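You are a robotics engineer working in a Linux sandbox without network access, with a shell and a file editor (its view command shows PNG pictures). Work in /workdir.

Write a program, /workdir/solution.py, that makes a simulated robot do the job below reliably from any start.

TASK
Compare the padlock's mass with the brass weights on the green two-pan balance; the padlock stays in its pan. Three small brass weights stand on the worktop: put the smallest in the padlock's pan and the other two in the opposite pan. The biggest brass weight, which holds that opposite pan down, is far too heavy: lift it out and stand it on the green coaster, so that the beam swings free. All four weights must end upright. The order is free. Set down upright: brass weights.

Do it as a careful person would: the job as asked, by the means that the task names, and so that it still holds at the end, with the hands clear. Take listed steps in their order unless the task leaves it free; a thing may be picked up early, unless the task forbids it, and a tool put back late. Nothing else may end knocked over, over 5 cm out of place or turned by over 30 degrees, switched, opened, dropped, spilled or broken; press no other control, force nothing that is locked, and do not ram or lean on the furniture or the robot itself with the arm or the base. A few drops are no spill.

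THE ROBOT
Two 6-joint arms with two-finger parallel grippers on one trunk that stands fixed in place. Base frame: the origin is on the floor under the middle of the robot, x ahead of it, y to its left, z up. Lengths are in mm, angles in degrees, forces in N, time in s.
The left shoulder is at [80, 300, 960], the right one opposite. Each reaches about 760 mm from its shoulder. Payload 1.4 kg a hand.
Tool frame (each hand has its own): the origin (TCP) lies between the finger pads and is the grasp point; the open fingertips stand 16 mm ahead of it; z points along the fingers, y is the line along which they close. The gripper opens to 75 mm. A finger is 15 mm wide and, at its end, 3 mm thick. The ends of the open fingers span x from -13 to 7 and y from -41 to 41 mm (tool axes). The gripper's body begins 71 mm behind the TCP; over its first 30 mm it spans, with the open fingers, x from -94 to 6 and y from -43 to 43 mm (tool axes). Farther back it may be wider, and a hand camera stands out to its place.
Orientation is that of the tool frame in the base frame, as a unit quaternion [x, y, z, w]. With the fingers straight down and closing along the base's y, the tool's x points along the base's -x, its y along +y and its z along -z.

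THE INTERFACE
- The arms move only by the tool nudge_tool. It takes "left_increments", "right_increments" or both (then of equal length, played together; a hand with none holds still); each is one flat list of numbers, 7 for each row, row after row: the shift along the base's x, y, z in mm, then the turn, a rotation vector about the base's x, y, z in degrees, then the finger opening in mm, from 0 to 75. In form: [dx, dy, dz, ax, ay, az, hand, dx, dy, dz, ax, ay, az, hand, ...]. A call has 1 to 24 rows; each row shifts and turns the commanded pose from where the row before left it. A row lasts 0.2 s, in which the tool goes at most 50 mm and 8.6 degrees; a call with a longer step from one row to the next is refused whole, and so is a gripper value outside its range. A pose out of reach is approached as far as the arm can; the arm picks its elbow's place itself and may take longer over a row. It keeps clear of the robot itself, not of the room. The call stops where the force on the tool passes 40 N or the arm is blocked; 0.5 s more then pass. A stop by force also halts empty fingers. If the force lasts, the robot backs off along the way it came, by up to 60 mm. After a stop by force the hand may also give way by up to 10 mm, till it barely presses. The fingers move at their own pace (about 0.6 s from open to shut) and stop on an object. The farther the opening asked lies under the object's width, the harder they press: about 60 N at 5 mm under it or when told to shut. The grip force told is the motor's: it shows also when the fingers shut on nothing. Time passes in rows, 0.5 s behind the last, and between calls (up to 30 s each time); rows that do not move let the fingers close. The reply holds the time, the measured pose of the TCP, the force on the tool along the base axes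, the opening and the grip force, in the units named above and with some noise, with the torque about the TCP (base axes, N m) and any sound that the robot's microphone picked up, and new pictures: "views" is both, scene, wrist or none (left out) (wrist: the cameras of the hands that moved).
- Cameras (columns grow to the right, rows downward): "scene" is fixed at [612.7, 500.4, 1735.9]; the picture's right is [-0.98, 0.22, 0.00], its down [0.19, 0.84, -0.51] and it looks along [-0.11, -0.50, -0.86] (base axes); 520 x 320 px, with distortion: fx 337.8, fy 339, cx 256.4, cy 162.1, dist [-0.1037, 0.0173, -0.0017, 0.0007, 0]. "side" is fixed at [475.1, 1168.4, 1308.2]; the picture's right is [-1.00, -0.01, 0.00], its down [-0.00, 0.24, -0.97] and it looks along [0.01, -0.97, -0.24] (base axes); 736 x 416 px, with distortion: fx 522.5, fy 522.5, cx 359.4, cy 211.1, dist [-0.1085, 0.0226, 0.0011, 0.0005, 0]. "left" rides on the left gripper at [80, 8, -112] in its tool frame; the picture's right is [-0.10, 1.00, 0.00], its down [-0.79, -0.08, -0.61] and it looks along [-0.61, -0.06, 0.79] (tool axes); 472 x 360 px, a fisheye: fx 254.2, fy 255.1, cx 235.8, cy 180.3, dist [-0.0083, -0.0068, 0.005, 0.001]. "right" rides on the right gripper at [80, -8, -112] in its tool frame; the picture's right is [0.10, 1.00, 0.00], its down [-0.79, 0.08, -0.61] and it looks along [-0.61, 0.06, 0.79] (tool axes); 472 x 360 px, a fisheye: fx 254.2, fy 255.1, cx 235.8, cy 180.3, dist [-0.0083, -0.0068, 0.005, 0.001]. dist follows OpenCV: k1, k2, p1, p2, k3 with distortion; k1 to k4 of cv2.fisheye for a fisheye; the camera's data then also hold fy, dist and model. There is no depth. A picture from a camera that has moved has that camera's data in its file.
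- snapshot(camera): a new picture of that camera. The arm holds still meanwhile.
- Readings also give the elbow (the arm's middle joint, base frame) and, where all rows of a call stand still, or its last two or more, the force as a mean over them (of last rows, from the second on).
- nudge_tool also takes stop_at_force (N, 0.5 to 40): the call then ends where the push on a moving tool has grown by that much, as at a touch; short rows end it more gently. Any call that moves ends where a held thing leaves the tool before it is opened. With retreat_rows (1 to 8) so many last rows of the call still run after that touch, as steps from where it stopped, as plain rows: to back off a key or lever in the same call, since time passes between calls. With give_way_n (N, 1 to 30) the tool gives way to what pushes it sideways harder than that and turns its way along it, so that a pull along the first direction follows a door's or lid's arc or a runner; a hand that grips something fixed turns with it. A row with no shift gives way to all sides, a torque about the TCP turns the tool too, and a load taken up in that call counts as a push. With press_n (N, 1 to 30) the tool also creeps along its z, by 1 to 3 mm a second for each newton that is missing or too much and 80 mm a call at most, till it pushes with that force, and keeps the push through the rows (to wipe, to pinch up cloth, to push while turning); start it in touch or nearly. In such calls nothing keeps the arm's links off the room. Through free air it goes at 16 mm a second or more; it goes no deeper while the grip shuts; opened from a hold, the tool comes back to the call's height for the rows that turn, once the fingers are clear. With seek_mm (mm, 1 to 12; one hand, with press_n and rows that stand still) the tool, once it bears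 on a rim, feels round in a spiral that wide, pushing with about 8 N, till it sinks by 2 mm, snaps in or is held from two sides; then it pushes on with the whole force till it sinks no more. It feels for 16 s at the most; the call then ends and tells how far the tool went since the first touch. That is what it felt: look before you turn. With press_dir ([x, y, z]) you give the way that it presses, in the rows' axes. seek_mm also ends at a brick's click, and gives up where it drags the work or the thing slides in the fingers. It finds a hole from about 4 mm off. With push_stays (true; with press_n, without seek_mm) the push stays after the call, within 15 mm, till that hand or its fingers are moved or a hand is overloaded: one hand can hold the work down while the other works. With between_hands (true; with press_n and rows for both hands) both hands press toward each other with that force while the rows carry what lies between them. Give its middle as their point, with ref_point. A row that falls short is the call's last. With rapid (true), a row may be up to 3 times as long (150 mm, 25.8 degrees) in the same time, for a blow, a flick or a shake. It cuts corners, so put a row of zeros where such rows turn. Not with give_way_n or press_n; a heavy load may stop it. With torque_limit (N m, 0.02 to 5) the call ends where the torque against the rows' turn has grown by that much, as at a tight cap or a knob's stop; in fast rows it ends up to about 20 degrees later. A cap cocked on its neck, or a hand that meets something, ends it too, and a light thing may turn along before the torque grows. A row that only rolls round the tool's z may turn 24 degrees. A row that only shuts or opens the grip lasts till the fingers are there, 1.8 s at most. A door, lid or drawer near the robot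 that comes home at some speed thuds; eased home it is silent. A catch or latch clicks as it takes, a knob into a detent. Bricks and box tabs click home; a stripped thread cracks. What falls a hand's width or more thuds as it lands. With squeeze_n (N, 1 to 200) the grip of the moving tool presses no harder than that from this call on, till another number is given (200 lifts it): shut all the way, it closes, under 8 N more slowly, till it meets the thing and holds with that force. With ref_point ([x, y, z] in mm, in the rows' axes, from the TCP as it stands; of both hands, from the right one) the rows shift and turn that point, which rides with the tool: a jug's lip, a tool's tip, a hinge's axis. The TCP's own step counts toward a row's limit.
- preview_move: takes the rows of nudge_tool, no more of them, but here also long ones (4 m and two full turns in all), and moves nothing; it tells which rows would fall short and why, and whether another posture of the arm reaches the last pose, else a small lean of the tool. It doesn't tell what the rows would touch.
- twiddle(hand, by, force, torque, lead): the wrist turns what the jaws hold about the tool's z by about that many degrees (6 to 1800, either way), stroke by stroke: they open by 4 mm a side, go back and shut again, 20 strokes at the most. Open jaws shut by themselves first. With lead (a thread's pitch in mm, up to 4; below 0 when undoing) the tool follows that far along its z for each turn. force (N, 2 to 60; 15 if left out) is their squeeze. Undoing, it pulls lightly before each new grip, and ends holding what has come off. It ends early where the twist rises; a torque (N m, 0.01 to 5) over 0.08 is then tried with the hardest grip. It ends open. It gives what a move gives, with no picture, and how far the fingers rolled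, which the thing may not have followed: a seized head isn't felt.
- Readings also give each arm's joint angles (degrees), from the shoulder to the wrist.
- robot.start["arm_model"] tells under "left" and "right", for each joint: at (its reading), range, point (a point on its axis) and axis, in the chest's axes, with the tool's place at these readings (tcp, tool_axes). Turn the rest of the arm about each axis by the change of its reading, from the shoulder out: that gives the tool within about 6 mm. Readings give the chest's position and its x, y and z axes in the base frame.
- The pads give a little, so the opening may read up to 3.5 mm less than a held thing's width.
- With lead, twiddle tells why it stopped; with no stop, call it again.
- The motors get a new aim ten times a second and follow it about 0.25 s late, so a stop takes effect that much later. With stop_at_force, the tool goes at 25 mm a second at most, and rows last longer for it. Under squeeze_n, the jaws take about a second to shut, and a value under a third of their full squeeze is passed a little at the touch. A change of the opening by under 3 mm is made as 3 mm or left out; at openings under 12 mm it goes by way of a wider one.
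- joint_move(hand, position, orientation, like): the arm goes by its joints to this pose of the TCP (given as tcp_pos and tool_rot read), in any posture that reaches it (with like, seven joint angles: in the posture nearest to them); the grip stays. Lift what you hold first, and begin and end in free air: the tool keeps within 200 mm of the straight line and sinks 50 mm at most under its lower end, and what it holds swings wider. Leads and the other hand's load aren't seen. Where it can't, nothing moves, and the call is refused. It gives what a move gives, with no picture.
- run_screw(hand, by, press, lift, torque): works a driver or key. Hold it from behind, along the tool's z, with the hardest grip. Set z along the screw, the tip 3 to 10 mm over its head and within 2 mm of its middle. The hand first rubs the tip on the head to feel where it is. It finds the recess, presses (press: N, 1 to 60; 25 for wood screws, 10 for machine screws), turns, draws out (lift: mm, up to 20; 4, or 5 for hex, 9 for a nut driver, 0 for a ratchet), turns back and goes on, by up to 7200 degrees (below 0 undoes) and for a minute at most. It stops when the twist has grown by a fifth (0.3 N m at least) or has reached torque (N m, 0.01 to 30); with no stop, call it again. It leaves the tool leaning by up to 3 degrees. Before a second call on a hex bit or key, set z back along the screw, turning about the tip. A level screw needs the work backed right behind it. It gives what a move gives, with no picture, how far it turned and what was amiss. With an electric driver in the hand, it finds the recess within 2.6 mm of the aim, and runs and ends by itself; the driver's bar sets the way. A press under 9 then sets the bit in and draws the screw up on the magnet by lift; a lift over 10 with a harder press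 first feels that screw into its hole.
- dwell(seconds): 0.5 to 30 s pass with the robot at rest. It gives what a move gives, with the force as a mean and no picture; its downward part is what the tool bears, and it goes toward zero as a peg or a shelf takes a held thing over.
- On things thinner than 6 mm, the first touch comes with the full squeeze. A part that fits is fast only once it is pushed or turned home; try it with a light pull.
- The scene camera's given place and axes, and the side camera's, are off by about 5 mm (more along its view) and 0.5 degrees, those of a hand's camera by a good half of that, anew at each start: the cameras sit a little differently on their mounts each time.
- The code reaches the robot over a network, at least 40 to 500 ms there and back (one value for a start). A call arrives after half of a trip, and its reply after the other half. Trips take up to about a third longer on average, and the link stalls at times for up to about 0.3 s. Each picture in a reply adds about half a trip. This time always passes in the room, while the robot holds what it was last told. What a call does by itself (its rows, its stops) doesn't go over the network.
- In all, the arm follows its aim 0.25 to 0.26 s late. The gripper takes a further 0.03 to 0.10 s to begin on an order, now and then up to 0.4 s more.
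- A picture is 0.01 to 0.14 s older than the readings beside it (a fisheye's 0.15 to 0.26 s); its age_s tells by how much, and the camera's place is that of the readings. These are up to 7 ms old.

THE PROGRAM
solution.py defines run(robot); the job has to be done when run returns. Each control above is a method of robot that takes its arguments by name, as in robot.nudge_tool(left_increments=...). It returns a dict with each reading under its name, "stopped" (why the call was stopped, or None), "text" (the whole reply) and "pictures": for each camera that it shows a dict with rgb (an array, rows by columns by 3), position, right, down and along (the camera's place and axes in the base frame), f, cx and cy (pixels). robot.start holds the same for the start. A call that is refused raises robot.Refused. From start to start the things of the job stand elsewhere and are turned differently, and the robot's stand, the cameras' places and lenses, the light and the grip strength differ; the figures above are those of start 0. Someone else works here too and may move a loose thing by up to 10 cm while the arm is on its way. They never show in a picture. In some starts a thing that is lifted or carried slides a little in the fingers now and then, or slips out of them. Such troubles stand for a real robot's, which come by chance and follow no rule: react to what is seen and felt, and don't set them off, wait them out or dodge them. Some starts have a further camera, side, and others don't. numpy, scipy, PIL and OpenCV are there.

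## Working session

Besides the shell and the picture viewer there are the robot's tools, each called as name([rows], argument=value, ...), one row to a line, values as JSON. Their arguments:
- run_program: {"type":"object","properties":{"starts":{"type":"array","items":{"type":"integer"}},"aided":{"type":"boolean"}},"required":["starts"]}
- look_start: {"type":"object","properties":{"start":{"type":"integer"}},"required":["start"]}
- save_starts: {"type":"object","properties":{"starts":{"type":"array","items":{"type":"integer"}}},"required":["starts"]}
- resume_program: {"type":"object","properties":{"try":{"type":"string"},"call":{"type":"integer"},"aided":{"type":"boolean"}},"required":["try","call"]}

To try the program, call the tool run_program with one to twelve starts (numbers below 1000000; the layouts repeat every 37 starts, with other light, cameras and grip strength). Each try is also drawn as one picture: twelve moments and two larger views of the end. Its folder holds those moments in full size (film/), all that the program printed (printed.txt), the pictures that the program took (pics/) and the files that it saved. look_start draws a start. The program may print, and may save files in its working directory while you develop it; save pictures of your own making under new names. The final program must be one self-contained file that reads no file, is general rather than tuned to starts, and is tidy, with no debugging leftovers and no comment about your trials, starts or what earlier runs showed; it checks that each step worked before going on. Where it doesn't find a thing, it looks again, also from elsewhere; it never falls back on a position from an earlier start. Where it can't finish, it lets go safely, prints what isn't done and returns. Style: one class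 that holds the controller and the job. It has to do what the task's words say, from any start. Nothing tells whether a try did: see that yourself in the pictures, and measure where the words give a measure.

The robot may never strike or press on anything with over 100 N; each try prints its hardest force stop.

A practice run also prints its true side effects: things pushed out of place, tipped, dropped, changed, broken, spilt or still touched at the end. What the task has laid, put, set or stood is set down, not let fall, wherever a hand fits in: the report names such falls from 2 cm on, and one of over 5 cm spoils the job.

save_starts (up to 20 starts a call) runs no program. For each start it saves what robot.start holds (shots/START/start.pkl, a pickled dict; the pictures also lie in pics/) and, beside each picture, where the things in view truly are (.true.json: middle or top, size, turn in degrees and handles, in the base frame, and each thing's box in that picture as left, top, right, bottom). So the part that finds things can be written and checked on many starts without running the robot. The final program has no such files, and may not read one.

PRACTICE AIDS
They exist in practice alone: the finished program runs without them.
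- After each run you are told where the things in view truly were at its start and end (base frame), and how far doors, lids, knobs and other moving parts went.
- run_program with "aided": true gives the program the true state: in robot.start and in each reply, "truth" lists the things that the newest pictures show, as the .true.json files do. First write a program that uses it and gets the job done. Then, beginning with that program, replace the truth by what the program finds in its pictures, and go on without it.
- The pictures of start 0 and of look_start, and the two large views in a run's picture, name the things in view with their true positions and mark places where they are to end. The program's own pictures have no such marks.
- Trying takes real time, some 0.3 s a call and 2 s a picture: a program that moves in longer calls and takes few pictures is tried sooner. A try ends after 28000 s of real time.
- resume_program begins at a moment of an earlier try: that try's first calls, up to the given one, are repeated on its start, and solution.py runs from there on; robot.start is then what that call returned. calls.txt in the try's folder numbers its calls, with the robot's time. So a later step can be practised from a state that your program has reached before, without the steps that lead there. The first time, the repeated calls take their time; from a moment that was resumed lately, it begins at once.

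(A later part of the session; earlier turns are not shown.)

run_program(starts=[437,438,439,440,441,442,443,444,445,446,447,448])

```text
start 437: the program ran to its end; ended at 314 s after 137 calls; force stops 0; side effects: none; picture: runs/048_start437/film.png
truly, at the start (base frame, mm): 20 g brass weight middle [587.0, -38.0, 909.0], turned 84.0 degrees; left balance pan top [680.0, 99.0, 1012.0], turned -90.0 degrees; 100 g brass weight middle [645.0, -228.0, 915.0], turned -23.0 degrees; right balance pan top [680.0, -99.0, 980.0], turned -90.0 degrees; 50 g brass weight middle [545.0, -32.0, 912.0], turned -164.0 degrees; 500 g brass weight middle [700.0, -99.0, 1006.0], turned 0.0 degrees; green coaster middle [564.0, 233.0, 902.0], turned 136.0 degrees; dishwasher start button middle [508.0, -212.0, 783.0], slid to -0.0 (shut 0.0, open 2.0); dishwasher power button middle [508.0, 126.0, 783.0], slid to -0.0 (shut 0.0, open 2.0); dishwasher program dial middle [499.0, 67.0, 789.0], turned to 0.0 degrees (shut 0.0, open 240.0); black patterned coffee saucer middle [713.0, 310.0, 908.0], turned 0.0 degrees; black patterned coffee cup middle [720.0, 313.0, 931.0], turned 19.0 degrees; right balance pan middle [680.0, -99.0, 982.0], turned to -9.0 degrees (shut -12.0, open 12.0); left balance pan middle [680.0, 99.0, 1013.0], turned to -9.0 degrees (shut -12.0, open 12.0); padlock middle [695.0, 96.0, 1019.0], turned 0.0 degrees; two-pan balance middle [680.0, 0.0, 967.0], turned -90.0 degrees
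truly, at the end (base frame, mm): 20 g brass weight middle [657.0, 109.0, 1005.0], turned 74.0 degrees; left balance pan top [680.0, 100.0, 996.0], turned -90.0 degrees; 100 g brass weight middle [692.0, -120.0, 1011.0], turned -14.0 degrees; right balance pan top [680.0, -100.0, 996.0], turned -90.0 degrees; 50 g brass weight middle [655.0, -106.0, 1008.0], turned -177.0 degrees; 500 g brass weight middle [550.0, 242.0, 931.0], turned 16.0 degrees; green coaster middle [564.0, 233.0, 902.0], turned 136.0 degrees; dishwasher start button middle [508.0, -212.0, 783.0], slid to -0.0 (shut 0.0, open 2.0); black patterned coffee cup middle [720.0, 313.0, 931.0], turned 19.0 degrees; black patterned coffee saucer middle [713.0, 310.0, 908.0], turned 0.0 degrees; dishwasher power button middle [508.0, 126.0, 783.0], slid to -0.0 (shut 0.0, open 2.0); left balance pan middle [680.0, 100.0, 997.0], turned to 0.1 degrees (shut -12.0, open 12.0); dishwasher program dial middle [499.0, 67.0, 789.0], turned to 0.0 degrees (shut 0.0, open 240.0); right balance pan middle [680.0, -100.0, 997.0], turned to 0.1 degrees (shut -12.0, open 12.0); padlock middle [695.0, 98.0, 1003.0], turned 0.0 degrees; water glass middle [730.0, 590.0, 963.0], turned 25.0 degrees
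truly, parts that move: dishwasher start button slides from 0 (shut) to 2 (open) mm: -0 at the start, -0 to -0 on the way, -0 at the end; dishwasher power button slides from 0 (shut) to 2 (open) mm: -0 at the start, -0 to -0 on the way, -0 at the end; dishwasher program dial turns from 0 (shut) to 240 (open) degrees: 0 at the start, 0 to 0 on the way, 0 at the end; right balance pan turns from -12 (shut) to 12 (open) degrees: -9 at the start, -9 to -9 on the way, -9 at the end; left balance pan turns from -12 (shut) to 12 (open) degrees: -9 at the start, -9 to -9 on the way, -9 at the end; balance beam turns from -9 (shut) to 9 (open) degrees: 9 at the start, -9 to 9 on the way, -0.1 at the end; coffee machine button slides from 0 (shut) to 3 (open) mm: -0 at the start, -0 to -0 on the way, -0 at the end; right balance pan turns from -12 (shut) to 12 (open) degrees: 9 at the start, 9 to 9 on the way, 9 at the end

start 438: the program ran to its end; ended at 330 s after 178 calls; force stops 0; side effects: none; picture: runs/048_start438/film.png
truly, at the start (base frame, mm): 20 g brass weight middle [606.0, 89.0, 909.0], turned 23.0 degrees; left balance pan top [680.0, 49.0, 1012.0], turned -90.0 degrees; 100 g brass weight middle [534.0, -349.0, 915.0], turned 0.0 degrees; right balance pan top [680.0, -149.0, 980.0], turned -90.0 degrees; 50 g brass weight middle [528.0, -71.0, 912.0], turned 83.0 degrees; 500 g brass weight middle [700.0, -149.0, 1006.0], turned 0.0 degrees; green coaster middle [574.0, 216.0, 902.0], turned 62.0 degrees; dishwasher start button middle [508.0, -262.0, 783.0], slid to -0.0 (shut 0.0, open 2.0); dishwasher power button middle [508.0, 76.0, 783.0], slid to -0.0 (shut 0.0, open 2.0); black patterned coffee saucer middle [713.0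, 260.0, 908.0], turned 0.0 degrees; dishwasher program dial middle [499.0, 17.0, 789.0], turned to 0.0 degrees (shut 0.0, open 240.0); black patterned coffee cup middle [720.0, 263.0, 931.0], turned 19.0 degrees; right balance pan middle [680.0, -149.0, 982.0], turned to -9.0 degrees (shut -12.0, open 12.0); two-pan balance middle [680.0, -50.0, 967.0], turned -90.0 degrees; balance beam middle [680.0, -50.0, 965.0], turned to 9.0 degrees (shut -9.0, open 9.0); corner drawer middle [717.0, 492.0, 765.0], slid to 0.0 (shut 0.0, open 379.0)
truly, at the end (base frame, mm): 20 g brass weight middle [654.0, 55.0, 1005.0], turned 58.0 degrees; left balance pan top [680.0, 50.0, 996.0], turned -90.0 degrees; 100 g brass weight middle [694.0, -171.0, 1011.0], turned 19.0 degrees; right balance pan top [680.0, -150.0, 996.0], turned -90.0 degrees; 50 g brass weight middle [656.0, -158.0, 1008.0], turned 69.0 degrees; 500 g brass weight middle [574.0, 216.0, 931.0], turned 55.0 degrees; green coaster middle [574.0, 216.0, 902.0], turned 62.0 degrees; dishwasher start button middle [508.0, -262.0, 783.0], slid to -0.0 (shut 0.0, open 2.0); right balance pan middle [680.0, -150.0, 997.0], turned to 0.1 degrees (shut -12.0, open 12.0); black patterned coffee cup middle [720.0, 263.0, 931.0], turned 19.0 degrees; black patterned coffee saucer middle [713.0, 260.0, 908.0], turned 0.0 degrees; dishwasher power button middle [508.0, 76.0, 783.0], slid to -0.0 (shut 0.0, open 2.0); water glass middle [730.0, 540.0, 963.0], turned 25.0 degrees; left balance pan middle [680.0, 50.0, 997.0], turned to 0.1 degrees (shut -12.0, open 12.0); balance beam middle [680.0, -50.0, 965.0], turned to -0.1 degrees (shut -9.0, open 9.0); dishwasher program dial middle [499.0, 17.0, 789.0], turned to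 0.0 degrees (shut 0.0, open 240.0)
truly, parts that move: dishwasher start button slides from 0 (shut) to 2 (open) mm: -0 at the start, -0 to -0 on the way, -0 at the end; dishwasher power button slides from 0 (shut) to 2 (open) mm: -0 at the start, -0 to -0 on the way, -0 at the end; dishwasher program dial turns from 0 (shut) to 240 (open) degrees: 0 at the start, 0 to 0 on the way, 0 at the end; right balance pan turns from -12 (shut) to 12 (open) degrees: -9 at the start, -9 to -9 on the way, -9 at the end; balance beam turns from -9 (shut) to 9 (open) degrees: 9 at the start, -9 to 9 on the way, -0.1 at the end; corner drawer slides from 0 (shut) to 379 (open) mm: 0 at the start, 0 to 0 on the way, 0 at the end; left balance pan turns from -12 (shut) to 12 (open) degrees: -9 at the start, -9 to -9 on the way, -9 at the end; coffee machine button slides from 0 (shut) to 3 (open) mm: -0 at the start, -0 to -0 on the way, -0 at the end

start 439: the program ran to its end; ended at 344 s after 180 calls; force stops 0; side effects: none; picture: runs/048_start439/film.png
truly, at the start (base frame, mm): 20 g brass weight middle [572.0, 35.0, 909.0], turned 20.0 degrees; left balance pan top [680.0, 49.0, 1012.0], turned -90.0 degrees; 100 g brass weight middle [543.0, -314.0, 915.0], turned 43.0 degrees; right balance pan top [680.0, -149.0, 980.0], turned -90.0 degrees; 50 g brass weight middle [554.0, -181.0, 912.0], turned 130.0 degrees; 500 g brass weight middle [700.0, -149.0, 1006.0], turned 0.0 degrees; green coaster middle [558.0, 288.0, 902.0], turned -132.0 degrees; dishwasher start button middle [508.0, -262.0, 783.0], slid to -0.0 (shut 0.0, open 2.0); dishwasher power button middle [508.0, 76.0, 783.0], slid to -0.0 (shut 0.0, open 2.0); black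 patterned coffee saucer middle [713.0, 260.0, 908.0], turned 0.0 degrees; dishwasher program dial middle [499.0, 17.0, 789.0], turned to -0.0 degrees (shut 0.0, open 240.0); black patterned coffee cup middle [720.0, 263.0, 931.0], turned 19.0 degrees; right balance pan middle [680.0, -149.0, 982.0], turned to -9.0 degrees (shut -12.0, open 12.0); two-pan balance middle [680.0, -50.0, 967.0], turned -90.0 degrees; balance beam middle [680.0, -50.0, 965.0], turned to 9.0 degrees (shut -9.0, open 9.0); corner drawer middle [717.0, 492.0, 765.0], slid to 0.0 (shut 0.0, open 379.0)
truly, at the end (base frame, mm): 20 g brass weight middle [655.0, 57.0, 1005.0], turned 37.0 degrees; left balance pan top [680.0, 50.0, 996.0], turned -90.0 degrees; 100 g brass weight middle [691.0, -173.0, 1011.0], turned 56.0 degrees; right balance pan top [680.0, -150.0, 996.0], turned -90.0 degrees; 50 g brass weight middle [653.0, -158.0, 1008.0], turned 130.0 degrees; 500 g brass weight middle [559.0, 289.0, 931.0], turned 62.0 degrees; green coaster middle [558.0, 288.0, 902.0], turned -132.0 degrees; dishwasher start button middle [508.0, -262.0, 783.0], slid to -0.0 (shut 0.0, open 2.0); black patterned coffee cup middle [720.0, 263.0, 931.0], turned 19.0 degrees; right balance pan middle [680.0, -150.0, 997.0], turned to -0.0 degrees (shut -12.0, open 12.0); black patterned coffee saucer middle [713.0, 260.0, 908.0], turned 0.0 degrees; dishwasher power button middle [508.0, 76.0, 783.0], slid to -0.0 (shut 0.0, open 2.0); water glass middle [730.0, 540.0, 963.0], turned 25.0 degrees; left balance pan middle [680.0, 50.0, 997.0], turned to -0.0 degrees (shut -12.0, open 12.0); dishwasher program dial middle [499.0, 17.0, 789.0], turned to -0.0 degrees (shut 0.0, open 240.0); balance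 beam middle [680.0, -50.0, 965.0], turned to 0.0 degrees (shut -9.0, open 9.0)
truly, parts that move: dishwasher start button slides from 0 (shut) to 2 (open) mm: -0 at the start, -0 to -0 on the way, -0 at the end; dishwasher power button slides from 0 (shut) to 2 (open) mm: -0 at the start, -0 to -0 on the way, -0 at the end; dishwasher program dial turns from 0 (shut) to 240 (open) degrees: -0 at the start, -0 to -0 on the way, -0 at the end; right balance pan turns from -12 (shut) to 12 (open) degrees: -9 at the start, -9 to -9 on the way, -9 at the end; balance beam turns from -9 (shut) to 9 (open) degrees: 9 at the start, -9 to 9 on the way, 0 at the end; corner drawer slides from 0 (shut) to 379 (open) mm: 0 at the start, 0 to 0 on the way, 0 at the end; left balance pan turns from -12 (shut) to 12 (open) degrees: -9 at the start, -9 to -9 on the way, -9 at the end; coffee machine button slides from 0 (shut) to 3 (open) mm: -0 at the start, -0 to -0 on the way, -0 at the end

start 440: the program ran to its end; ended at 331 s after 177 calls; force stops 0; side effects: none; picture: runs/048_start440/film.png
truly, at the start (base frame, mm): 20 g brass weight middle [540.0, 79.0, 909.0], turned -39.0 degrees; left balance pan top [680.0, 99.0, 1012.0], turned -90.0 degrees; 100 g brass weight middle [616.0, -224.0, 915.0], turned -135.0 degrees; right balance pan top [680.0, -99.0, 980.0], turned -90.0 degrees; 50 g brass weight middle [534.0, 11.0, 912.0], turned -129.0 degrees; 500 g brass weight middle [700.0, -99.0, 1006.0], turned 0.0 degrees; green coaster middle [561.0, 247.0, 902.0], turned -19.0 degrees; dishwasher start button middle [508.0, -212.0, 783.0], slid to -0.0 (shut 0.0, open 2.0); dishwasher power button middle [508.0, 126.0, 783.0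], slid to -0.0 (shut 0.0, open 2.0); dishwasher program dial middle [499.0, 67.0, 789.0], turned to 0.0 degrees (shut 0.0, open 240.0); black patterned coffee saucer middle [713.0, 310.0, 908.0], turned 0.0 degrees; black patterned coffee cup middle [720.0, 313.0, 931.0], turned 19.0 degrees; right balance pan middle [680.0, -99.0, 982.0], turned to -9.0 degrees (shut -12.0, open 12.0); left balance pan middle [680.0, 99.0, 1013.0], turned to -9.0 degrees (shut -12.0, open 12.0); padlock middle [695.0, 96.0, 1019.0], turned 0.0 degrees; two-pan balance middle [680.0, 0.0, 967.0], turned -90.0 degrees
truly, at the end (base frame, mm): 20 g brass weight middle [659.0, 106.0, 1005.0], turned -21.0 degrees; left balance pan top [680.0, 100.0, 996.0], turned -90.0 degrees; 100 g brass weight middle [695.0, -121.0, 1011.0], turned -128.0 degrees; right balance pan top [680.0, -100.0, 996.0], turned -90.0 degrees; 50 g brass weight middle [655.0, -108.0, 1008.0], turned -149.0 degrees; 500 g brass weight middle [562.0, 247.0, 931.0], turned 42.0 degrees; green coaster middle [561.0, 247.0, 902.0], turned -19.0 degrees; dishwasher start button middle [508.0, -212.0, 783.0], slid to -0.0 (shut 0.0, open 2.0); black patterned coffee cup middle [720.0, 313.0, 931.0], turned 19.0 degrees; black patterned coffee saucer middle [713.0, 310.0, 908.0], turned 0.0 degrees; dishwasher power button middle [508.0, 126.0, 783.0], slid to -0.0 (shut 0.0, open 2.0); left balance pan middle [680.0, 100.0, 997.0], turned to 0.0 degrees (shut -12.0, open 12.0); dishwasher program dial middle [499.0, 67.0, 789.0], turned to 0.0 degrees (shut 0.0, open 240.0); right balance pan middle [680.0, -100.0, 997.0], turned to 0.0 degrees (shut -12.0, open 12.0); padlock middle [695.0, 98.0, 1003.0], turned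 0.0 degrees; water glass middle [730.0, 590.0, 963.0], turned 25.0 degrees
truly, parts that move: dishwasher start button slides from 0 (shut) to 2 (open) mm: -0 at the start, -0 to -0 on the way, -0 at the end; dishwasher power button slides from 0 (shut) to 2 (open) mm: -0 at the start, -0 to -0 on the way, -0 at the end; dishwasher program dial turns from 0 (shut) to 240 (open) degrees: 0 at the start, 0 to 0 on the way, 0 at the end; right balance pan turns from -12 (shut) to 12 (open) degrees: -9 at the start, -9 to -9 on the way, -9 at the end; left balance pan turns from -12 (shut) to 12 (open) degrees: -9 at the start, -9 to -9 on the way, -9 at the end; balance beam turns from -9 (shut) to 9 (open) degrees: 9 at the start, -9 to 9 on the way, -0 at the end; coffee machine button slides from 0 (shut) to 3 (open) mm: -0 at the start, -0 to -0 on the way, -0 at the end; right balance pan turns from -12 (shut) to 12 (open) degrees: 9 at the start, 8.9 to 9 on the way, 8.9 at the end

start 441: the program ran to its end; ended at 304 s after 167 calls; force stops 0; side effects: none; picture: runs/048_start441/film.png
truly, at the start (base frame, mm): 20 g brass weight middle [504.0, 40.0, 909.0], turned 42.0 degrees; left balance pan top [680.0, 99.0, 1012.0], turned -90.0 degrees; 100 g brass weight middle [575.0, -240.0, 915.0], turned -137.0 degrees; right balance pan top [680.0, -99.0, 980.0], turned -90.0 degrees; 50 g brass weight middle [516.0, -207.0, 912.0], turned -30.0 degrees; 500 g brass weight middle [700.0, -99.0, 1006.0], turned 0.0 degrees; green coaster middle [547.0, 283.0, 902.0], turned -19.0 degrees; dishwasher start button middle [508.0, -212.0, 783.0], slid to -0.0 (shut 0.0, open 2.0); dishwasher power button middle [508.0, 126.0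, 783.0], slid to -0.0 (shut 0.0, open 2.0); dishwasher program dial middle [499.0, 67.0, 789.0], turned to -0.0 degrees (shut 0.0, open 240.0); black patterned coffee saucer middle [713.0, 310.0, 908.0], turned 0.0 degrees; black patterned coffee cup middle [720.0, 313.0, 931.0], turned 19.0 degrees; right balance pan middle [680.0, -99.0, 982.0], turned to -9.0 degrees (shut -12.0, open 12.0); left balance pan middle [680.0, 99.0, 1013.0], turned to -9.0 degrees (shut -12.0, open 12.0); padlock middle [695.0, 96.0, 1019.0], turned 0.0 degrees; two-pan balance middle [680.0, 0.0, 967.0], turned -90.0 degrees
truly, at the end (base frame, mm): 20 g brass weight middle [659.0, 105.0, 1005.0], turned 67.0 degrees; left balance pan top [680.0, 100.0, 996.0], turned -90.0 degrees; 100 g brass weight middle [692.0, -121.0, 1011.0], turned -121.0 degrees; right balance pan top [680.0, -100.0, 996.0], turned -90.0 degrees; 50 g brass weight middle [655.0, -106.0, 1008.0], turned -37.0 degrees; 500 g brass weight middle [546.0, 283.0, 931.0], turned 57.0 degrees; green coaster middle [547.0, 283.0, 902.0], turned -19.0 degrees; dishwasher start button middle [508.0, -212.0, 783.0], slid to -0.0 (shut 0.0, open 2.0); black patterned coffee cup middle [720.0, 313.0, 931.0], turned 19.0 degrees; black patterned coffee saucer middle [713.0, 310.0, 908.0], turned 0.0 degrees; dishwasher power button middle [508.0, 126.0, 783.0], slid to -0.0 (shut 0.0, open 2.0); left balance pan middle [680.0, 100.0, 997.0], turned to -0.0 degrees (shut -12.0, open 12.0); right balance pan middle [680.0, -100.0, 997.0], turned to -0.0 degrees (shut -12.0, open 12.0); dishwasher program dial middle [499.0, 67.0, 789.0], turned to -0.0 degrees (shut 0.0, open 240.0); padlock middle [695.0, 98.0, 1004.0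], turned 0.0 degrees; water glass middle [730.0, 590.0, 963.0], turned 25.0 degrees
truly, parts that move: dishwasher start button slides from 0 (shut) to 2 (open) mm: -0 at the start, -0 to -0 on the way, -0 at the end; dishwasher power button slides from 0 (shut) to 2 (open) mm: -0 at the start, -0 to -0 on the way, -0 at the end; dishwasher program dial turns from 0 (shut) to 240 (open) degrees: -0 at the start, -0 to -0 on the way, -0 at the end; right balance pan turns from -12 (shut) to 12 (open) degrees: -9 at the start, -9 to -9 on the way, -9 at the end; left balance pan turns from -12 (shut) to 12 (open) degrees: -9 at the start, -9 to -9 on the way, -9 at the end; balance beam turns from -9 (shut) to 9 (open) degrees: 9 at the start, -9 to 9 on the way, 0 at the end; coffee machine button slides from 0 (shut) to 3 (open) mm: -0 at the start, -0 to -0 on the way, -0 at the end; right balance pan turns from -12 (shut) to 12 (open) degrees: 9 at the start, 9 to 9 on the way, 9 at the end

start 442: the program ran to its end; ended at 322 s after 176 calls; force stops 0; side effects: none; picture: runs/048_start442/film.png
truly, at the start (base frame, mm): 20 g brass weight middle [522.0, -85.0, 909.0], turned 112.0 degrees; left balance pan top [680.0, 99.0, 1012.0], turned -90.0 degrees; 100 g brass weight middle [655.0, -235.0, 915.0], turned 13.0 degrees; right balance pan top [680.0, -99.0, 980.0], turned -90.0 degrees; 50 g brass weight middle [555.0, 13.0, 912.0], turned 175.0 degrees; 500 g brass weight middle [700.0, -99.0, 1006.0], turned 0.0 degrees; green coaster middle [551.0, 313.0, 902.0], turned -42.0 degrees; dishwasher start button middle [508.0, -212.0, 783.0], slid to -0.0 (shut 0.0, open 2.0); dishwasher power button middle [508.0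, 126.0, 783.0], slid to -0.0 (shut 0.0, open 2.0); dishwasher program dial middle [499.0, 67.0, 789.0], turned to -0.0 degrees (shut 0.0, open 240.0); black patterned coffee saucer middle [713.0, 310.0, 908.0], turned 0.0 degrees; black patterned coffee cup middle [720.0, 313.0, 931.0], turned 19.0 degrees; right balance pan middle [680.0, -99.0, 982.0], turned to -9.0 degrees (shut -12.0, open 12.0); left balance pan middle [680.0, 99.0, 1013.0], turned to -9.0 degrees (shut -12.0, open 12.0); padlock middle [695.0, 96.0, 1019.0], turned 0.0 degrees; two-pan balance middle [680.0, 0.0, 967.0], turned -90.0 degrees
truly, at the end (base frame, mm): 20 g brass weight middle [655.0, 107.0, 1005.0], turned 147.0 degrees; left balance pan top [680.0, 100.0, 996.0], turned -90.0 degrees; 100 g brass weight middle [692.0, -120.0, 1011.0], turned 10.0 degrees; right balance pan top [680.0, -100.0, 996.0], turned -90.0 degrees; 50 g brass weight middle [654.0, -107.0, 1008.0], turned 158.0 degrees; 500 g brass weight middle [550.0, 315.0, 931.0], turned 48.0 degrees; green coaster middle [551.0, 313.0, 902.0], turned -42.0 degrees; dishwasher start button middle [508.0, -212.0, 783.0], slid to -0.0 (shut 0.0, open 2.0); black patterned coffee cup middle [720.0, 313.0, 931.0], turned 19.0 degrees; black patterned coffee saucer middle [713.0, 310.0, 908.0], turned 0.0 degrees; dishwasher power button middle [508.0, 126.0, 783.0], slid to -0.0 (shut 0.0, open 2.0); right balance pan middle [680.0, -100.0, 997.0], turned to -0.0 degrees (shut -12.0, open 12.0); left balance pan middle [680.0, 100.0, 997.0], turned to -0.0 degrees (shut -12.0, open 12.0); dishwasher program dial middle [499.0, 67.0, 789.0], turned to -0.0 degrees (shut 0.0, open 240.0); padlock middle [695.0, 98.0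, 1004.0], turned 0.0 degrees; water glass middle [730.0, 590.0, 963.0], turned 25.0 degrees
truly, parts that move: dishwasher start button slides from 0 (shut) to 2 (open) mm: -0 at the start, -0 to -0 on the way, -0 at the end; dishwasher power button slides from 0 (shut) to 2 (open) mm: -0 at the start, -0 to -0 on the way, -0 at the end; dishwasher program dial turns from 0 (shut) to 240 (open) degrees: -0 at the start, -0 to -0 on the way, -0 at the end; right balance pan turns from -12 (shut) to 12 (open) degrees: -9 at the start, -9 to -9 on the way, -9 at the end; left balance pan turns from -12 (shut) to 12 (open) degrees: -9 at the start, -9 to -9 on the way, -9 at the end; balance beam turns from -9 (shut) to 9 (open) degrees: 9 at the start, -9 to 9 on the way, 0 at the end; coffee machine button slides from 0 (shut) to 3 (open) mm: -0 at the start, -0 to -0 on the way, -0 at the end; right balance pan turns from -12 (shut) to 12 (open) degrees: 9 at the start, 9 to 9 on the way, 9 at the end
Trouble: the 500 g weight is not where it was.

start 443: the program ran to its end; ended at 317 s after 161 calls; force stops 0; side effects: none; picture: runs/048_start443/film.png
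truly, at the start (base frame, mm): 20 g brass weight middle [612.0, 25.0, 909.0], turned -177.0 degrees; left balance pan top [680.0, 49.0, 1012.0], turned -90.0 degrees; 100 g brass weight middle [598.0, -150.0, 915.0], turned -90.0 degrees; right balance pan top [680.0, -149.0, 980.0], turned -90.0 degrees; 50 g brass weight middle [566.0, -98.0, 912.0], turned -86.0 degrees; 500 g brass weight middle [700.0, -149.0, 1006.0], turned 0.0 degrees; green coaster middle [541.0, 170.0, 902.0], turned -108.0 degrees; dishwasher start button middle [508.0, -262.0, 783.0], slid to -0.0 (shut 0.0, open 2.0); dishwasher power button middle [508.0, 76.0, 783.0], slid to -0.0 (shut 0.0, open 2.0); black patterned coffee saucer middle [713.0, 260.0, 908.0], turned 0.0 degrees; dishwasher program dial middle [499.0, 17.0, 789.0], turned to 0.0 degrees (shut 0.0, open 240.0); black patterned coffee cup middle [720.0, 263.0, 931.0], turned 19.0 degrees; right balance pan middle [680.0, -149.0, 982.0], turned to -9.0 degrees (shut -12.0, open 12.0); two-pan balance middle [680.0, -50.0, 967.0], turned -90.0 degrees; balance beam middle [680.0, -50.0, 965.0], turned to 9.0 degrees (shut -9.0, open 9.0); corner drawer middle [717.0, 492.0, 765.0], slid to 0.0 (shut 0.0, open 379.0)
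truly, at the end (base frame, mm): 20 g brass weight middle [659.0, 55.0, 1005.0], turned 175.0 degrees; left balance pan top [680.0, 50.0, 996.0], turned -90.0 degrees; 100 g brass weight middle [693.0, -170.0, 1011.0], turned -82.0 degrees; right balance pan top [680.0, -150.0, 996.0], turned -90.0 degrees; 50 g brass weight middle [654.0, -158.0, 1008.0], turned -95.0 degrees; 500 g brass weight middle [546.0, 182.0, 931.0], turned 39.0 degrees; green coaster middle [541.0, 170.0, 902.0], turned -108.0 degrees; dishwasher start button middle [508.0, -262.0, 783.0], slid to -0.0 (shut 0.0, open 2.0); black patterned coffee cup middle [720.0, 263.0, 931.0], turned 19.0 degrees; black patterned coffee saucer middle [713.0, 260.0, 908.0], turned 0.0 degrees; right balance pan middle [680.0, -150.0, 997.0], turned to -0.1 degrees (shut -12.0, open 12.0); dishwasher power button middle [508.0, 76.0, 783.0], slid to -0.0 (shut 0.0, open 2.0); water glass middle [730.0, 540.0, 963.0], turned 25.0 degrees; left balance pan middle [680.0, 50.0, 997.0], turned to -0.1 degrees (shut -12.0, open 12.0); dishwasher program dial middle [499.0, 17.0, 789.0], turned to 0.0 degrees (shut 0.0, open 240.0); balance beam middle [680.0, -50.0, 965.0], turned to 0.1 degrees (shut -9.0, open 9.0)
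truly, parts that move: dishwasher start button slides from 0 (shut) to 2 (open) mm: -0 at the start, -0 to -0 on the way, -0 at the end; dishwasher power button slides from 0 (shut) to 2 (open) mm: -0 at the start, -0 to -0 on the way, -0 at the end; dishwasher program dial turns from 0 (shut) to 240 (open) degrees: 0 at the start, 0 to 0 on the way, 0 at the end; right balance pan turns from -12 (shut) to 12 (open) degrees: -9 at the start, -9 to -9 on the way, -9 at the end; balance beam turns from -9 (shut) to 9 (open) degrees: 9 at the start, -9 to 9 on the way, 0.1 at the end; corner drawer slides from 0 (shut) to 379 (open) mm: 0 at the start, 0 to 0 on the way, 0 at the end; left balance pan turns from -12 (shut) to 12 (open) degrees: -9 at the start, -9 to -9 on the way, -9 at the end; coffee machine button slides from 0 (shut) to 3 (open) mm: -0 at the start, -0 to -0 on the way, -0 at the end

start 444: the program ran to its end; ended at 300 s after 146 calls; force stops 0; side effects: none; picture: runs/048_start444/film.png
truly, at the start (base frame, mm): 20 g brass weight middle [541.0, 33.0, 909.0], turned -29.0 degrees; left balance pan top [680.0, 99.0, 1012.0], turned -90.0 degrees; 100 g brass weight middle [602.0, -222.0, 915.0], turned -81.0 degrees; right balance pan top [680.0, -99.0, 980.0], turned -90.0 degrees; 50 g brass weight middle [566.0, -22.0, 912.0], turned -48.0 degrees; 500 g brass weight middle [700.0, -99.0, 1006.0], turned 0.0 degrees; green coaster middle [541.0, 260.0, 902.0], turned 16.0 degrees; dishwasher start button middle [508.0, -212.0, 783.0], slid to -0.0 (shut 0.0, open 2.0); dishwasher power button middle [508.0, 126.0, 783.0], slid to -0.0 (shut 0.0, open 2.0); dishwasher program dial middle [499.0, 67.0,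 789.0], turned to -0.0 degrees (shut 0.0, open 240.0); black patterned coffee saucer middle [713.0, 310.0, 908.0], turned 0.0 degrees; black patterned coffee cup middle [720.0, 313.0, 931.0], turned 19.0 degrees; right balance pan middle [680.0, -99.0, 982.0], turned to -9.0 degrees (shut -12.0, open 12.0); left balance pan middle [680.0, 99.0, 1013.0], turned to -9.0 degrees (shut -12.0, open 12.0); padlock middle [695.0, 96.0, 1019.0], turned 0.0 degrees; two-pan balance middle [680.0, 0.0, 967.0], turned -90.0 degrees
truly, at the end (base frame, mm): 20 g brass weight middle [658.0, 106.0, 1005.0], turned -18.0 degrees; left balance pan top [680.0, 100.0, 996.0], turned -90.0 degrees; 100 g brass weight middle [694.0, -120.0, 1011.0], turned -58.0 degrees; right balance pan top [680.0, -100.0, 996.0], turned -90.0 degrees; 50 g brass weight middle [656.0, -107.0, 1008.0], turned -57.0 degrees; 500 g brass weight middle [548.0, 269.0, 931.0], turned 31.0 degrees; green coaster middle [541.0, 260.0, 902.0], turned 15.0 degrees; dishwasher start button middle [508.0, -212.0, 783.0], slid to -0.0 (shut 0.0, open 2.0); black patterned coffee cup middle [720.0, 313.0, 931.0], turned 19.0 degrees; black patterned coffee saucer middle [713.0, 310.0, 908.0], turned 0.0 degrees; dishwasher power button middle [508.0, 126.0, 783.0], slid to -0.0 (shut 0.0, open 2.0); left balance pan middle [680.0, 100.0, 997.0], turned to 0.0 degrees (shut -12.0, open 12.0); dishwasher program dial middle [499.0, 67.0, 789.0], turned to -0.0 degrees (shut 0.0, open 240.0); right balance pan middle [680.0, -100.0, 997.0], turned to 0.0 degrees (shut -12.0, open 12.0); padlock middle [695.0, 98.0, 1003.0], turned 0.0 degrees; water glass middle [730.0, 590.0, 963.0], turned 25.0 degrees
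truly, parts that move: dishwasher start button slides from 0 (shut) to 2 (open) mm: -0 at the start, -0 to -0 on the way, -0 at the end; dishwasher power button slides from 0 (shut) to 2 (open) mm: -0 at the start, -0 to -0 on the way, -0 at the end; dishwasher program dial turns from 0 (shut) to 240 (open) degrees: -0 at the start, -0 to -0 on the way, -0 at the end; right balance pan turns from -12 (shut) to 12 (open) degrees: -9 at the start, -9 to -9 on the way, -9 at the end; left balance pan turns from -12 (shut) to 12 (open) degrees: -9 at the start, -9 to -9 on the way, -9 at the end; balance beam turns from -9 (shut) to 9 (open) degrees: 9 at the start, -9 to 9 on the way, -0 at the end; coffee machine button slides from 0 (shut) to 3 (open) mm: -0 at the start, -0 to -0 on the way, -0 at the end; right balance pan turns from -12 (shut) to 12 (open) degrees: 9 at the start, 9 to 9 on the way, 9 at the end

start 445: the program ran to its end; ended at 366 s after 176 calls; force stops 0; side effects: none; picture: runs/048_start445/film.png
truly, at the start (base frame, mm): 20 g brass weight middle [512.0, 153.0, 909.0], turned -44.0 degrees; left balance pan top [680.0, 99.0, 1012.0], turned -90.0 degrees; 100 g brass weight middle [623.0, -223.0, 915.0], turned 58.0 degrees; right balance pan top [680.0, -99.0, 980.0], turned -90.0 degrees; 50 g brass weight middle [575.0, -104.0, 912.0], turned -2.0 degrees; 500 g brass weight middle [700.0, -99.0, 1006.0], turned 0.0 degrees; green coaster middle [542.0, 277.0, 902.0], turned -88.0 degrees; dishwasher start button middle [508.0, -212.0, 783.0], slid to -0.0 (shut 0.0, open 2.0); dishwasher power button middle [508.0, 126.0, 783.0], slid to -0.0 (shut 0.0, open 2.0); dishwasher program dial middle [499.0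, 67.0, 789.0], turned to 0.0 degrees (shut 0.0, open 240.0); black patterned coffee saucer middle [713.0, 310.0, 908.0], turned 0.0 degrees; black patterned coffee cup middle [720.0, 313.0, 931.0], turned 19.0 degrees; right balance pan middle [680.0, -99.0, 982.0], turned to -9.0 degrees (shut -12.0, open 12.0); left balance pan middle [680.0, 99.0, 1013.0], turned to -9.0 degrees (shut -12.0, open 12.0); padlock middle [695.0, 96.0, 1019.0], turned 0.0 degrees; two-pan balance middle [680.0, 0.0, 967.0], turned -90.0 degrees
truly, at the end (base frame, mm): 20 g brass weight middle [658.0, 104.0, 1005.0], turned -31.0 degrees; left balance pan top [680.0, 100.0, 996.0], turned -90.0 degrees; 100 g brass weight middle [696.0, -119.0, 1011.0], turned 71.0 degrees; right balance pan top [680.0, -100.0, 996.0], turned -90.0 degrees; 50 g brass weight middle [656.0, -110.0, 1008.0], turned 39.0 degrees; 500 g brass weight middle [542.0, 278.0, 931.0], turned 57.0 degrees; green coaster middle [542.0, 277.0, 902.0], turned -88.0 degrees; dishwasher start button middle [508.0, -212.0, 783.0], slid to -0.0 (shut 0.0, open 2.0); black patterned coffee cup middle [720.0, 313.0, 931.0], turned 19.0 degrees; black patterned coffee saucer middle [713.0, 310.0, 908.0], turned 0.0 degrees; dishwasher power button middle [508.0, 126.0, 783.0], slid to -0.0 (shut 0.0, open 2.0); right balance pan middle [680.0, -100.0, 997.0], turned to 0.1 degrees (shut -12.0, open 12.0); left balance pan middle [680.0, 100.0, 997.0], turned to 0.1 degrees (shut -12.0, open 12.0); dishwasher program dial middle [499.0, 67.0, 789.0], turned to 0.0 degrees (shut 0.0, open 240.0); padlock middle [695.0, 98.0, 1003.0], turned 0.0 degrees; water glass middle [730.0, 590.0, 963.0], turned 25.0 degrees
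truly, parts that move: dishwasher start button slides from 0 (shut) to 2 (open) mm: -0 at the start, -0 to -0 on the way, -0 at the end; dishwasher power button slides from 0 (shut) to 2 (open) mm: -0 at the start, -0 to -0 on the way, -0 at the end; dishwasher program dial turns from 0 (shut) to 240 (open) degrees: 0 at the start, 0 to 0 on the way, 0 at the end; right balance pan turns from -12 (shut) to 12 (open) degrees: -9 at the start, -9 to -9 on the way, -9 at the end; left balance pan turns from -12 (shut) to 12 (open) degrees: -9 at the start, -9 to -9 on the way, -9 at the end; balance beam turns from -9 (shut) to 9 (open) degrees: 9 at the start, -9 to 9 on the way, -0.1 at the end; coffee machine button slides from 0 (shut) to 3 (open) mm: -0 at the start, -0 to -0 on the way, -0 at the end; right balance pan turns from -12 (shut) to 12 (open) degrees: 9 at the start, 9 to 9 on the way, 9 at the end
Trouble: the 50 g weight is not where it was.

start 446: the program ran to its end; ended at 384 s after 174 calls; force stops 0; side effects: none; picture: runs/048_start446/film.png
truly, at the start (base frame, mm): 20 g brass weight middle [554.0, 89.0, 909.0], turned -133.0 degrees; left balance pan top [680.0, 99.0, 1012.0], turned -90.0 degrees; 100 g brass weight middle [547.0, -104.0, 915.0], turned -134.0 degrees; right balance pan top [680.0, -99.0, 980.0], turned -90.0 degrees; 50 g brass weight middle [596.0, -126.0, 912.0], turned -115.0 degrees; 500 g brass weight middle [700.0, -99.0, 1006.0], turned 0.0 degrees; green coaster middle [545.0, 285.0, 902.0], turned -69.0 degrees; dishwasher start button middle [508.0, -212.0, 783.0], slid to -0.0 (shut 0.0, open 2.0); dishwasher power button middle [508.0, 126.0, 783.0], slid to -0.0 (shut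 0.0, open 2.0); dishwasher program dial middle [499.0, 67.0, 789.0], turned to -0.0 degrees (shut 0.0, open 240.0); black patterned coffee saucer middle [713.0, 310.0, 908.0], turned 0.0 degrees; black patterned coffee cup middle [720.0, 313.0, 931.0], turned 19.0 degrees; right balance pan middle [680.0, -99.0, 982.0], turned to -9.0 degrees (shut -12.0, open 12.0); left balance pan middle [680.0, 99.0, 1013.0], turned to -9.0 degrees (shut -12.0, open 12.0); padlock middle [695.0, 96.0, 1019.0], turned 0.0 degrees; two-pan balance middle [680.0, 0.0, 967.0], turned -90.0 degrees
truly, at the end (base frame, mm): 20 g brass weight middle [654.0, 103.0, 1005.0], turned -94.0 degrees; left balance pan top [680.0, 100.0, 996.0], turned -90.0 degrees; 100 g brass weight middle [692.0, -122.0, 1011.0], turned -150.0 degrees; right balance pan top [680.0, -100.0, 996.0], turned -90.0 degrees; 50 g brass weight middle [655.0, -106.0, 1008.0], turned -116.0 degrees; 500 g brass weight middle [544.0, 287.0, 931.0], turned 58.0 degrees; green coaster middle [545.0, 285.0, 902.0], turned -69.0 degrees; dishwasher start button middle [508.0, -212.0, 783.0], slid to -0.0 (shut 0.0, open 2.0); black patterned coffee cup middle [720.0, 313.0, 931.0], turned 19.0 degrees; black patterned coffee saucer middle [713.0, 310.0, 908.0], turned 0.0 degrees; dishwasher power button middle [508.0, 126.0, 783.0], slid to -0.0 (shut 0.0, open 2.0); left balance pan middle [680.0, 100.0, 997.0], turned to 0.0 degrees (shut -12.0, open 12.0); dishwasher program dial middle [499.0, 67.0, 789.0], turned to -0.0 degrees (shut 0.0, open 240.0); right balance pan middle [680.0, -100.0, 997.0], turned to 0.0 degrees (shut -12.0, open 12.0); padlock middle [695.0, 98.0, 1003.0], turned 0.0 degrees; water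 glass middle [730.0, 590.0, 963.0], turned 25.0 degrees
truly, parts that move: dishwasher start button slides from 0 (shut) to 2 (open) mm: -0 at the start, -0 to -0 on the way, -0 at the end; dishwasher power button slides from 0 (shut) to 2 (open) mm: -0 at the start, -0 to -0 on the way, -0 at the end; dishwasher program dial turns from 0 (shut) to 240 (open) degrees: -0 at the start, -0 to -0 on the way, -0 at the end; right balance pan turns from -12 (shut) to 12 (open) degrees: -9 at the start, -9 to -9 on the way, -9 at the end; left balance pan turns from -12 (shut) to 12 (open) degrees: -9 at the start, -9 to -9 on the way, -9 at the end; balance beam turns from -9 (shut) to 9 (open) degrees: 9 at the start, -9 to 9 on the way, -0 at the end; coffee machine button slides from 0 (shut) to 3 (open) mm: -0 at the start, -0 to -0 on the way, -0 at the end; right balance pan turns from -12 (shut) to 12 (open) degrees: 9 at the start, 9 to 9 on the way, 9 at the end
Trouble: the 20 g weight is not where it was.

start 447: the program ran to its end; ended at 259 s after 139 calls; force stops 0; side effects: none; picture: runs/048_start447/film.png
truly, at the start (base frame, mm): 20 g brass weight middle [516.0, -46.0, 909.0], turned 91.0 degrees; left balance pan top [680.0, 99.0, 1012.0], turned -90.0 degrees; 100 g brass weight middle [564.0, -117.0, 915.0], turned -138.0 degrees; right balance pan top [680.0, -99.0, 980.0], turned -90.0 degrees; 50 g brass weight middle [555.0, -38.0, 912.0], turned -126.0 degrees; 500 g brass weight middle [700.0, -99.0, 1006.0], turned 0.0 degrees; green coaster middle [548.0, 198.0, 902.0], turned -89.0 degrees; dishwasher start button middle [508.0, -212.0, 783.0], slid to -0.0 (shut 0.0, open 2.0); dishwasher power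 button middle [508.0, 126.0, 783.0], slid to -0.0 (shut 0.0, open 2.0); dishwasher program dial middle [499.0, 67.0, 789.0], turned to -0.0 degrees (shut 0.0, open 240.0); black patterned coffee saucer middle [713.0, 310.0, 908.0], turned 0.0 degrees; black patterned coffee cup middle [720.0, 313.0, 931.0], turned 19.0 degrees; right balance pan middle [680.0, -99.0, 982.0], turned to -9.0 degrees (shut -12.0, open 12.0); left balance pan middle [680.0, 99.0, 1013.0], turned to -9.0 degrees (shut -12.0, open 12.0); padlock middle [695.0, 96.0, 1019.0], turned 0.0 degrees; two-pan balance middle [680.0, 0.0, 967.0], turned -90.0 degrees
truly, at the end (base frame, mm): 20 g brass weight middle [658.0, 106.0, 1005.0], turned 99.0 degrees; left balance pan top [680.0, 100.0, 996.0], turned -90.0 degrees; 100 g brass weight middle [696.0, -121.0, 1011.0], turned -143.0 degrees; right balance pan top [680.0, -100.0, 996.0], turned -90.0 degrees; 50 g brass weight middle [656.0, -108.0, 1008.0], turned -136.0 degrees; 500 g brass weight middle [547.0, 202.0, 931.0], turned 29.0 degrees; green coaster middle [548.0, 198.0, 902.0], turned -89.0 degrees; dishwasher start button middle [508.0, -212.0, 783.0], slid to -0.0 (shut 0.0, open 2.0); black patterned coffee cup middle [720.0, 313.0, 931.0], turned 19.0 degrees; black patterned coffee saucer middle [713.0, 310.0, 908.0], turned 0.0 degrees; dishwasher power button middle [508.0, 126.0, 783.0], slid to -0.0 (shut 0.0, open 2.0); right balance pan middle [680.0, -100.0, 997.0], turned to 0.0 degrees (shut -12.0, open 12.0); left balance pan middle [680.0, 100.0, 997.0], turned to 0.0 degrees (shut -12.0, open 12.0); dishwasher program dial middle [499.0, 67.0, 789.0], turned to -0.0 degrees (shut 0.0, open 240.0); padlock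 middle [695.0, 98.0, 1003.0], turned 0.0 degrees; water glass middle [730.0, 590.0, 963.0], turned 25.0 degrees
truly, parts that move: dishwasher start button slides from 0 (shut) to 2 (open) mm: -0 at the start, -0 to -0 on the way, -0 at the end; dishwasher power button slides from 0 (shut) to 2 (open) mm: -0 at the start, -0 to -0 on the way, -0 at the end; dishwasher program dial turns from 0 (shut) to 240 (open) degrees: -0 at the start, -0 to -0 on the way, -0 at the end; right balance pan turns from -12 (shut) to 12 (open) degrees: -9 at the start, -9 to -9 on the way, -9 at the end; left balance pan turns from -12 (shut) to 12 (open) degrees: -9 at the start, -9 to -9 on the way, -9 at the end; balance beam turns from -9 (shut) to 9 (open) degrees: 9 at the start, -9 to 9 on the way, -0 at the end; coffee machine button slides from 0 (shut) to 3 (open) mm: -0 at the start, -0 to -0 on the way, -0 at the end; right balance pan turns from -12 (shut) to 12 (open) degrees: 9 at the start, 8.9 to 9 on the way, 9 at the end

start 448: the program ran to its end; ended at 303 s after 160 calls; force stops 0; side effects: none; picture: runs/048_start448/film.png
truly, at the start (base frame, mm): 20 g brass weight middle [574.0, 41.0, 909.0], turned 130.0 degrees; left balance pan top [680.0, 99.0, 1012.0], turned -90.0 degrees; 100 g brass weight middle [650.0, -225.0, 915.0], turned 110.0 degrees; right balance pan top [680.0, -99.0, 980.0], turned -90.0 degrees; 50 g brass weight middle [529.0, -162.0, 912.0], turned -167.0 degrees; 500 g brass weight middle [700.0, -99.0, 1006.0], turned 0.0 degrees; green coaster middle [533.0, 260.0, 902.0], turned -1.0 degrees; dishwasher start button middle [508.0, -212.0, 783.0], slid to -0.0 (shut 0.0, open 2.0); dishwasher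 power button middle [508.0, 126.0, 783.0], slid to -0.0 (shut 0.0, open 2.0); dishwasher program dial middle [499.0, 67.0, 789.0], turned to 0.0 degrees (shut 0.0, open 240.0); black patterned coffee saucer middle [713.0, 310.0, 908.0], turned 0.0 degrees; black patterned coffee cup middle [720.0, 313.0, 931.0], turned 19.0 degrees; right balance pan middle [680.0, -99.0, 982.0], turned to -9.0 degrees (shut -12.0, open 12.0); left balance pan middle [680.0, 99.0, 1013.0], turned to -9.0 degrees (shut -12.0, open 12.0); padlock middle [695.0, 96.0, 1019.0], turned 0.0 degrees; two-pan balance middle [680.0, 0.0, 967.0], turned -90.0 degrees
truly, at the end (base frame, mm): 20 g brass weight middle [655.0, 107.0, 1005.0], turned 139.0 degrees; left balance pan top [680.0, 100.0, 996.0], turned -90.0 degrees; 100 g brass weight middle [694.0, -121.0, 1011.0], turned 112.0 degrees; right balance pan top [680.0, -100.0, 996.0], turned -90.0 degrees; 50 g brass weight middle [655.0, -106.0, 1008.0], turned -166.0 degrees; 500 g brass weight middle [533.0, 272.0, 931.0], turned 32.0 degrees; green coaster middle [533.0, 260.0, 902.0], turned -1.0 degrees; dishwasher start button middle [508.0, -212.0, 783.0], slid to -0.0 (shut 0.0, open 2.0); black patterned coffee cup middle [720.0, 313.0, 931.0], turned 19.0 degrees; black patterned coffee saucer middle [713.0, 310.0, 908.0], turned 0.0 degrees; dishwasher power button middle [508.0, 126.0, 783.0], slid to -0.0 (shut 0.0, open 2.0); right balance pan middle [680.0, -100.0, 997.0], turned to -0.2 degrees (shut -12.0, open 12.0); left balance pan middle [680.0, 100.0, 997.0], turned to -0.2 degrees (shut -12.0, open 12.0); dishwasher program dial middle [499.0, 67.0, 789.0], turned to 0.0 degrees (shut 0.0, open 240.0); padlock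 middle [695.0, 98.0, 1004.0], turned 0.0 degrees; water glass middle [730.0, 590.0, 963.0], turned 25.0 degrees
truly, parts that move: dishwasher start button slides from 0 (shut) to 2 (open) mm: -0 at the start, -0 to -0 on the way, -0 at the end; dishwasher power button slides from 0 (shut) to 2 (open) mm: -0 at the start, -0 to -0 on the way, -0 at the end; dishwasher program dial turns from 0 (shut) to 240 (open) degrees: 0 at the start, 0 to 0 on the way, 0 at the end; right balance pan turns from -12 (shut) to 12 (open) degrees: -9 at the start, -9 to -9 on the way, -9 at the end; left balance pan turns from -12 (shut) to 12 (open) degrees: -9 at the start, -9 to -9 on the way, -9 at the end; balance beam turns from -9 (shut) to 9 (open) degrees: 9 at the start, -9 to 9 on the way, 0.2 at the end; coffee machine button slides from 0 (shut) to 3 (open) mm: -0 at the start, -0 to -0 on the way, -0 at the end; right balance pan turns from -12 (shut) to 12 (open) degrees: 9 at the start, 9 to 9 on the way, 9 at the end
Trouble: the 100 g weight slipped out.
```

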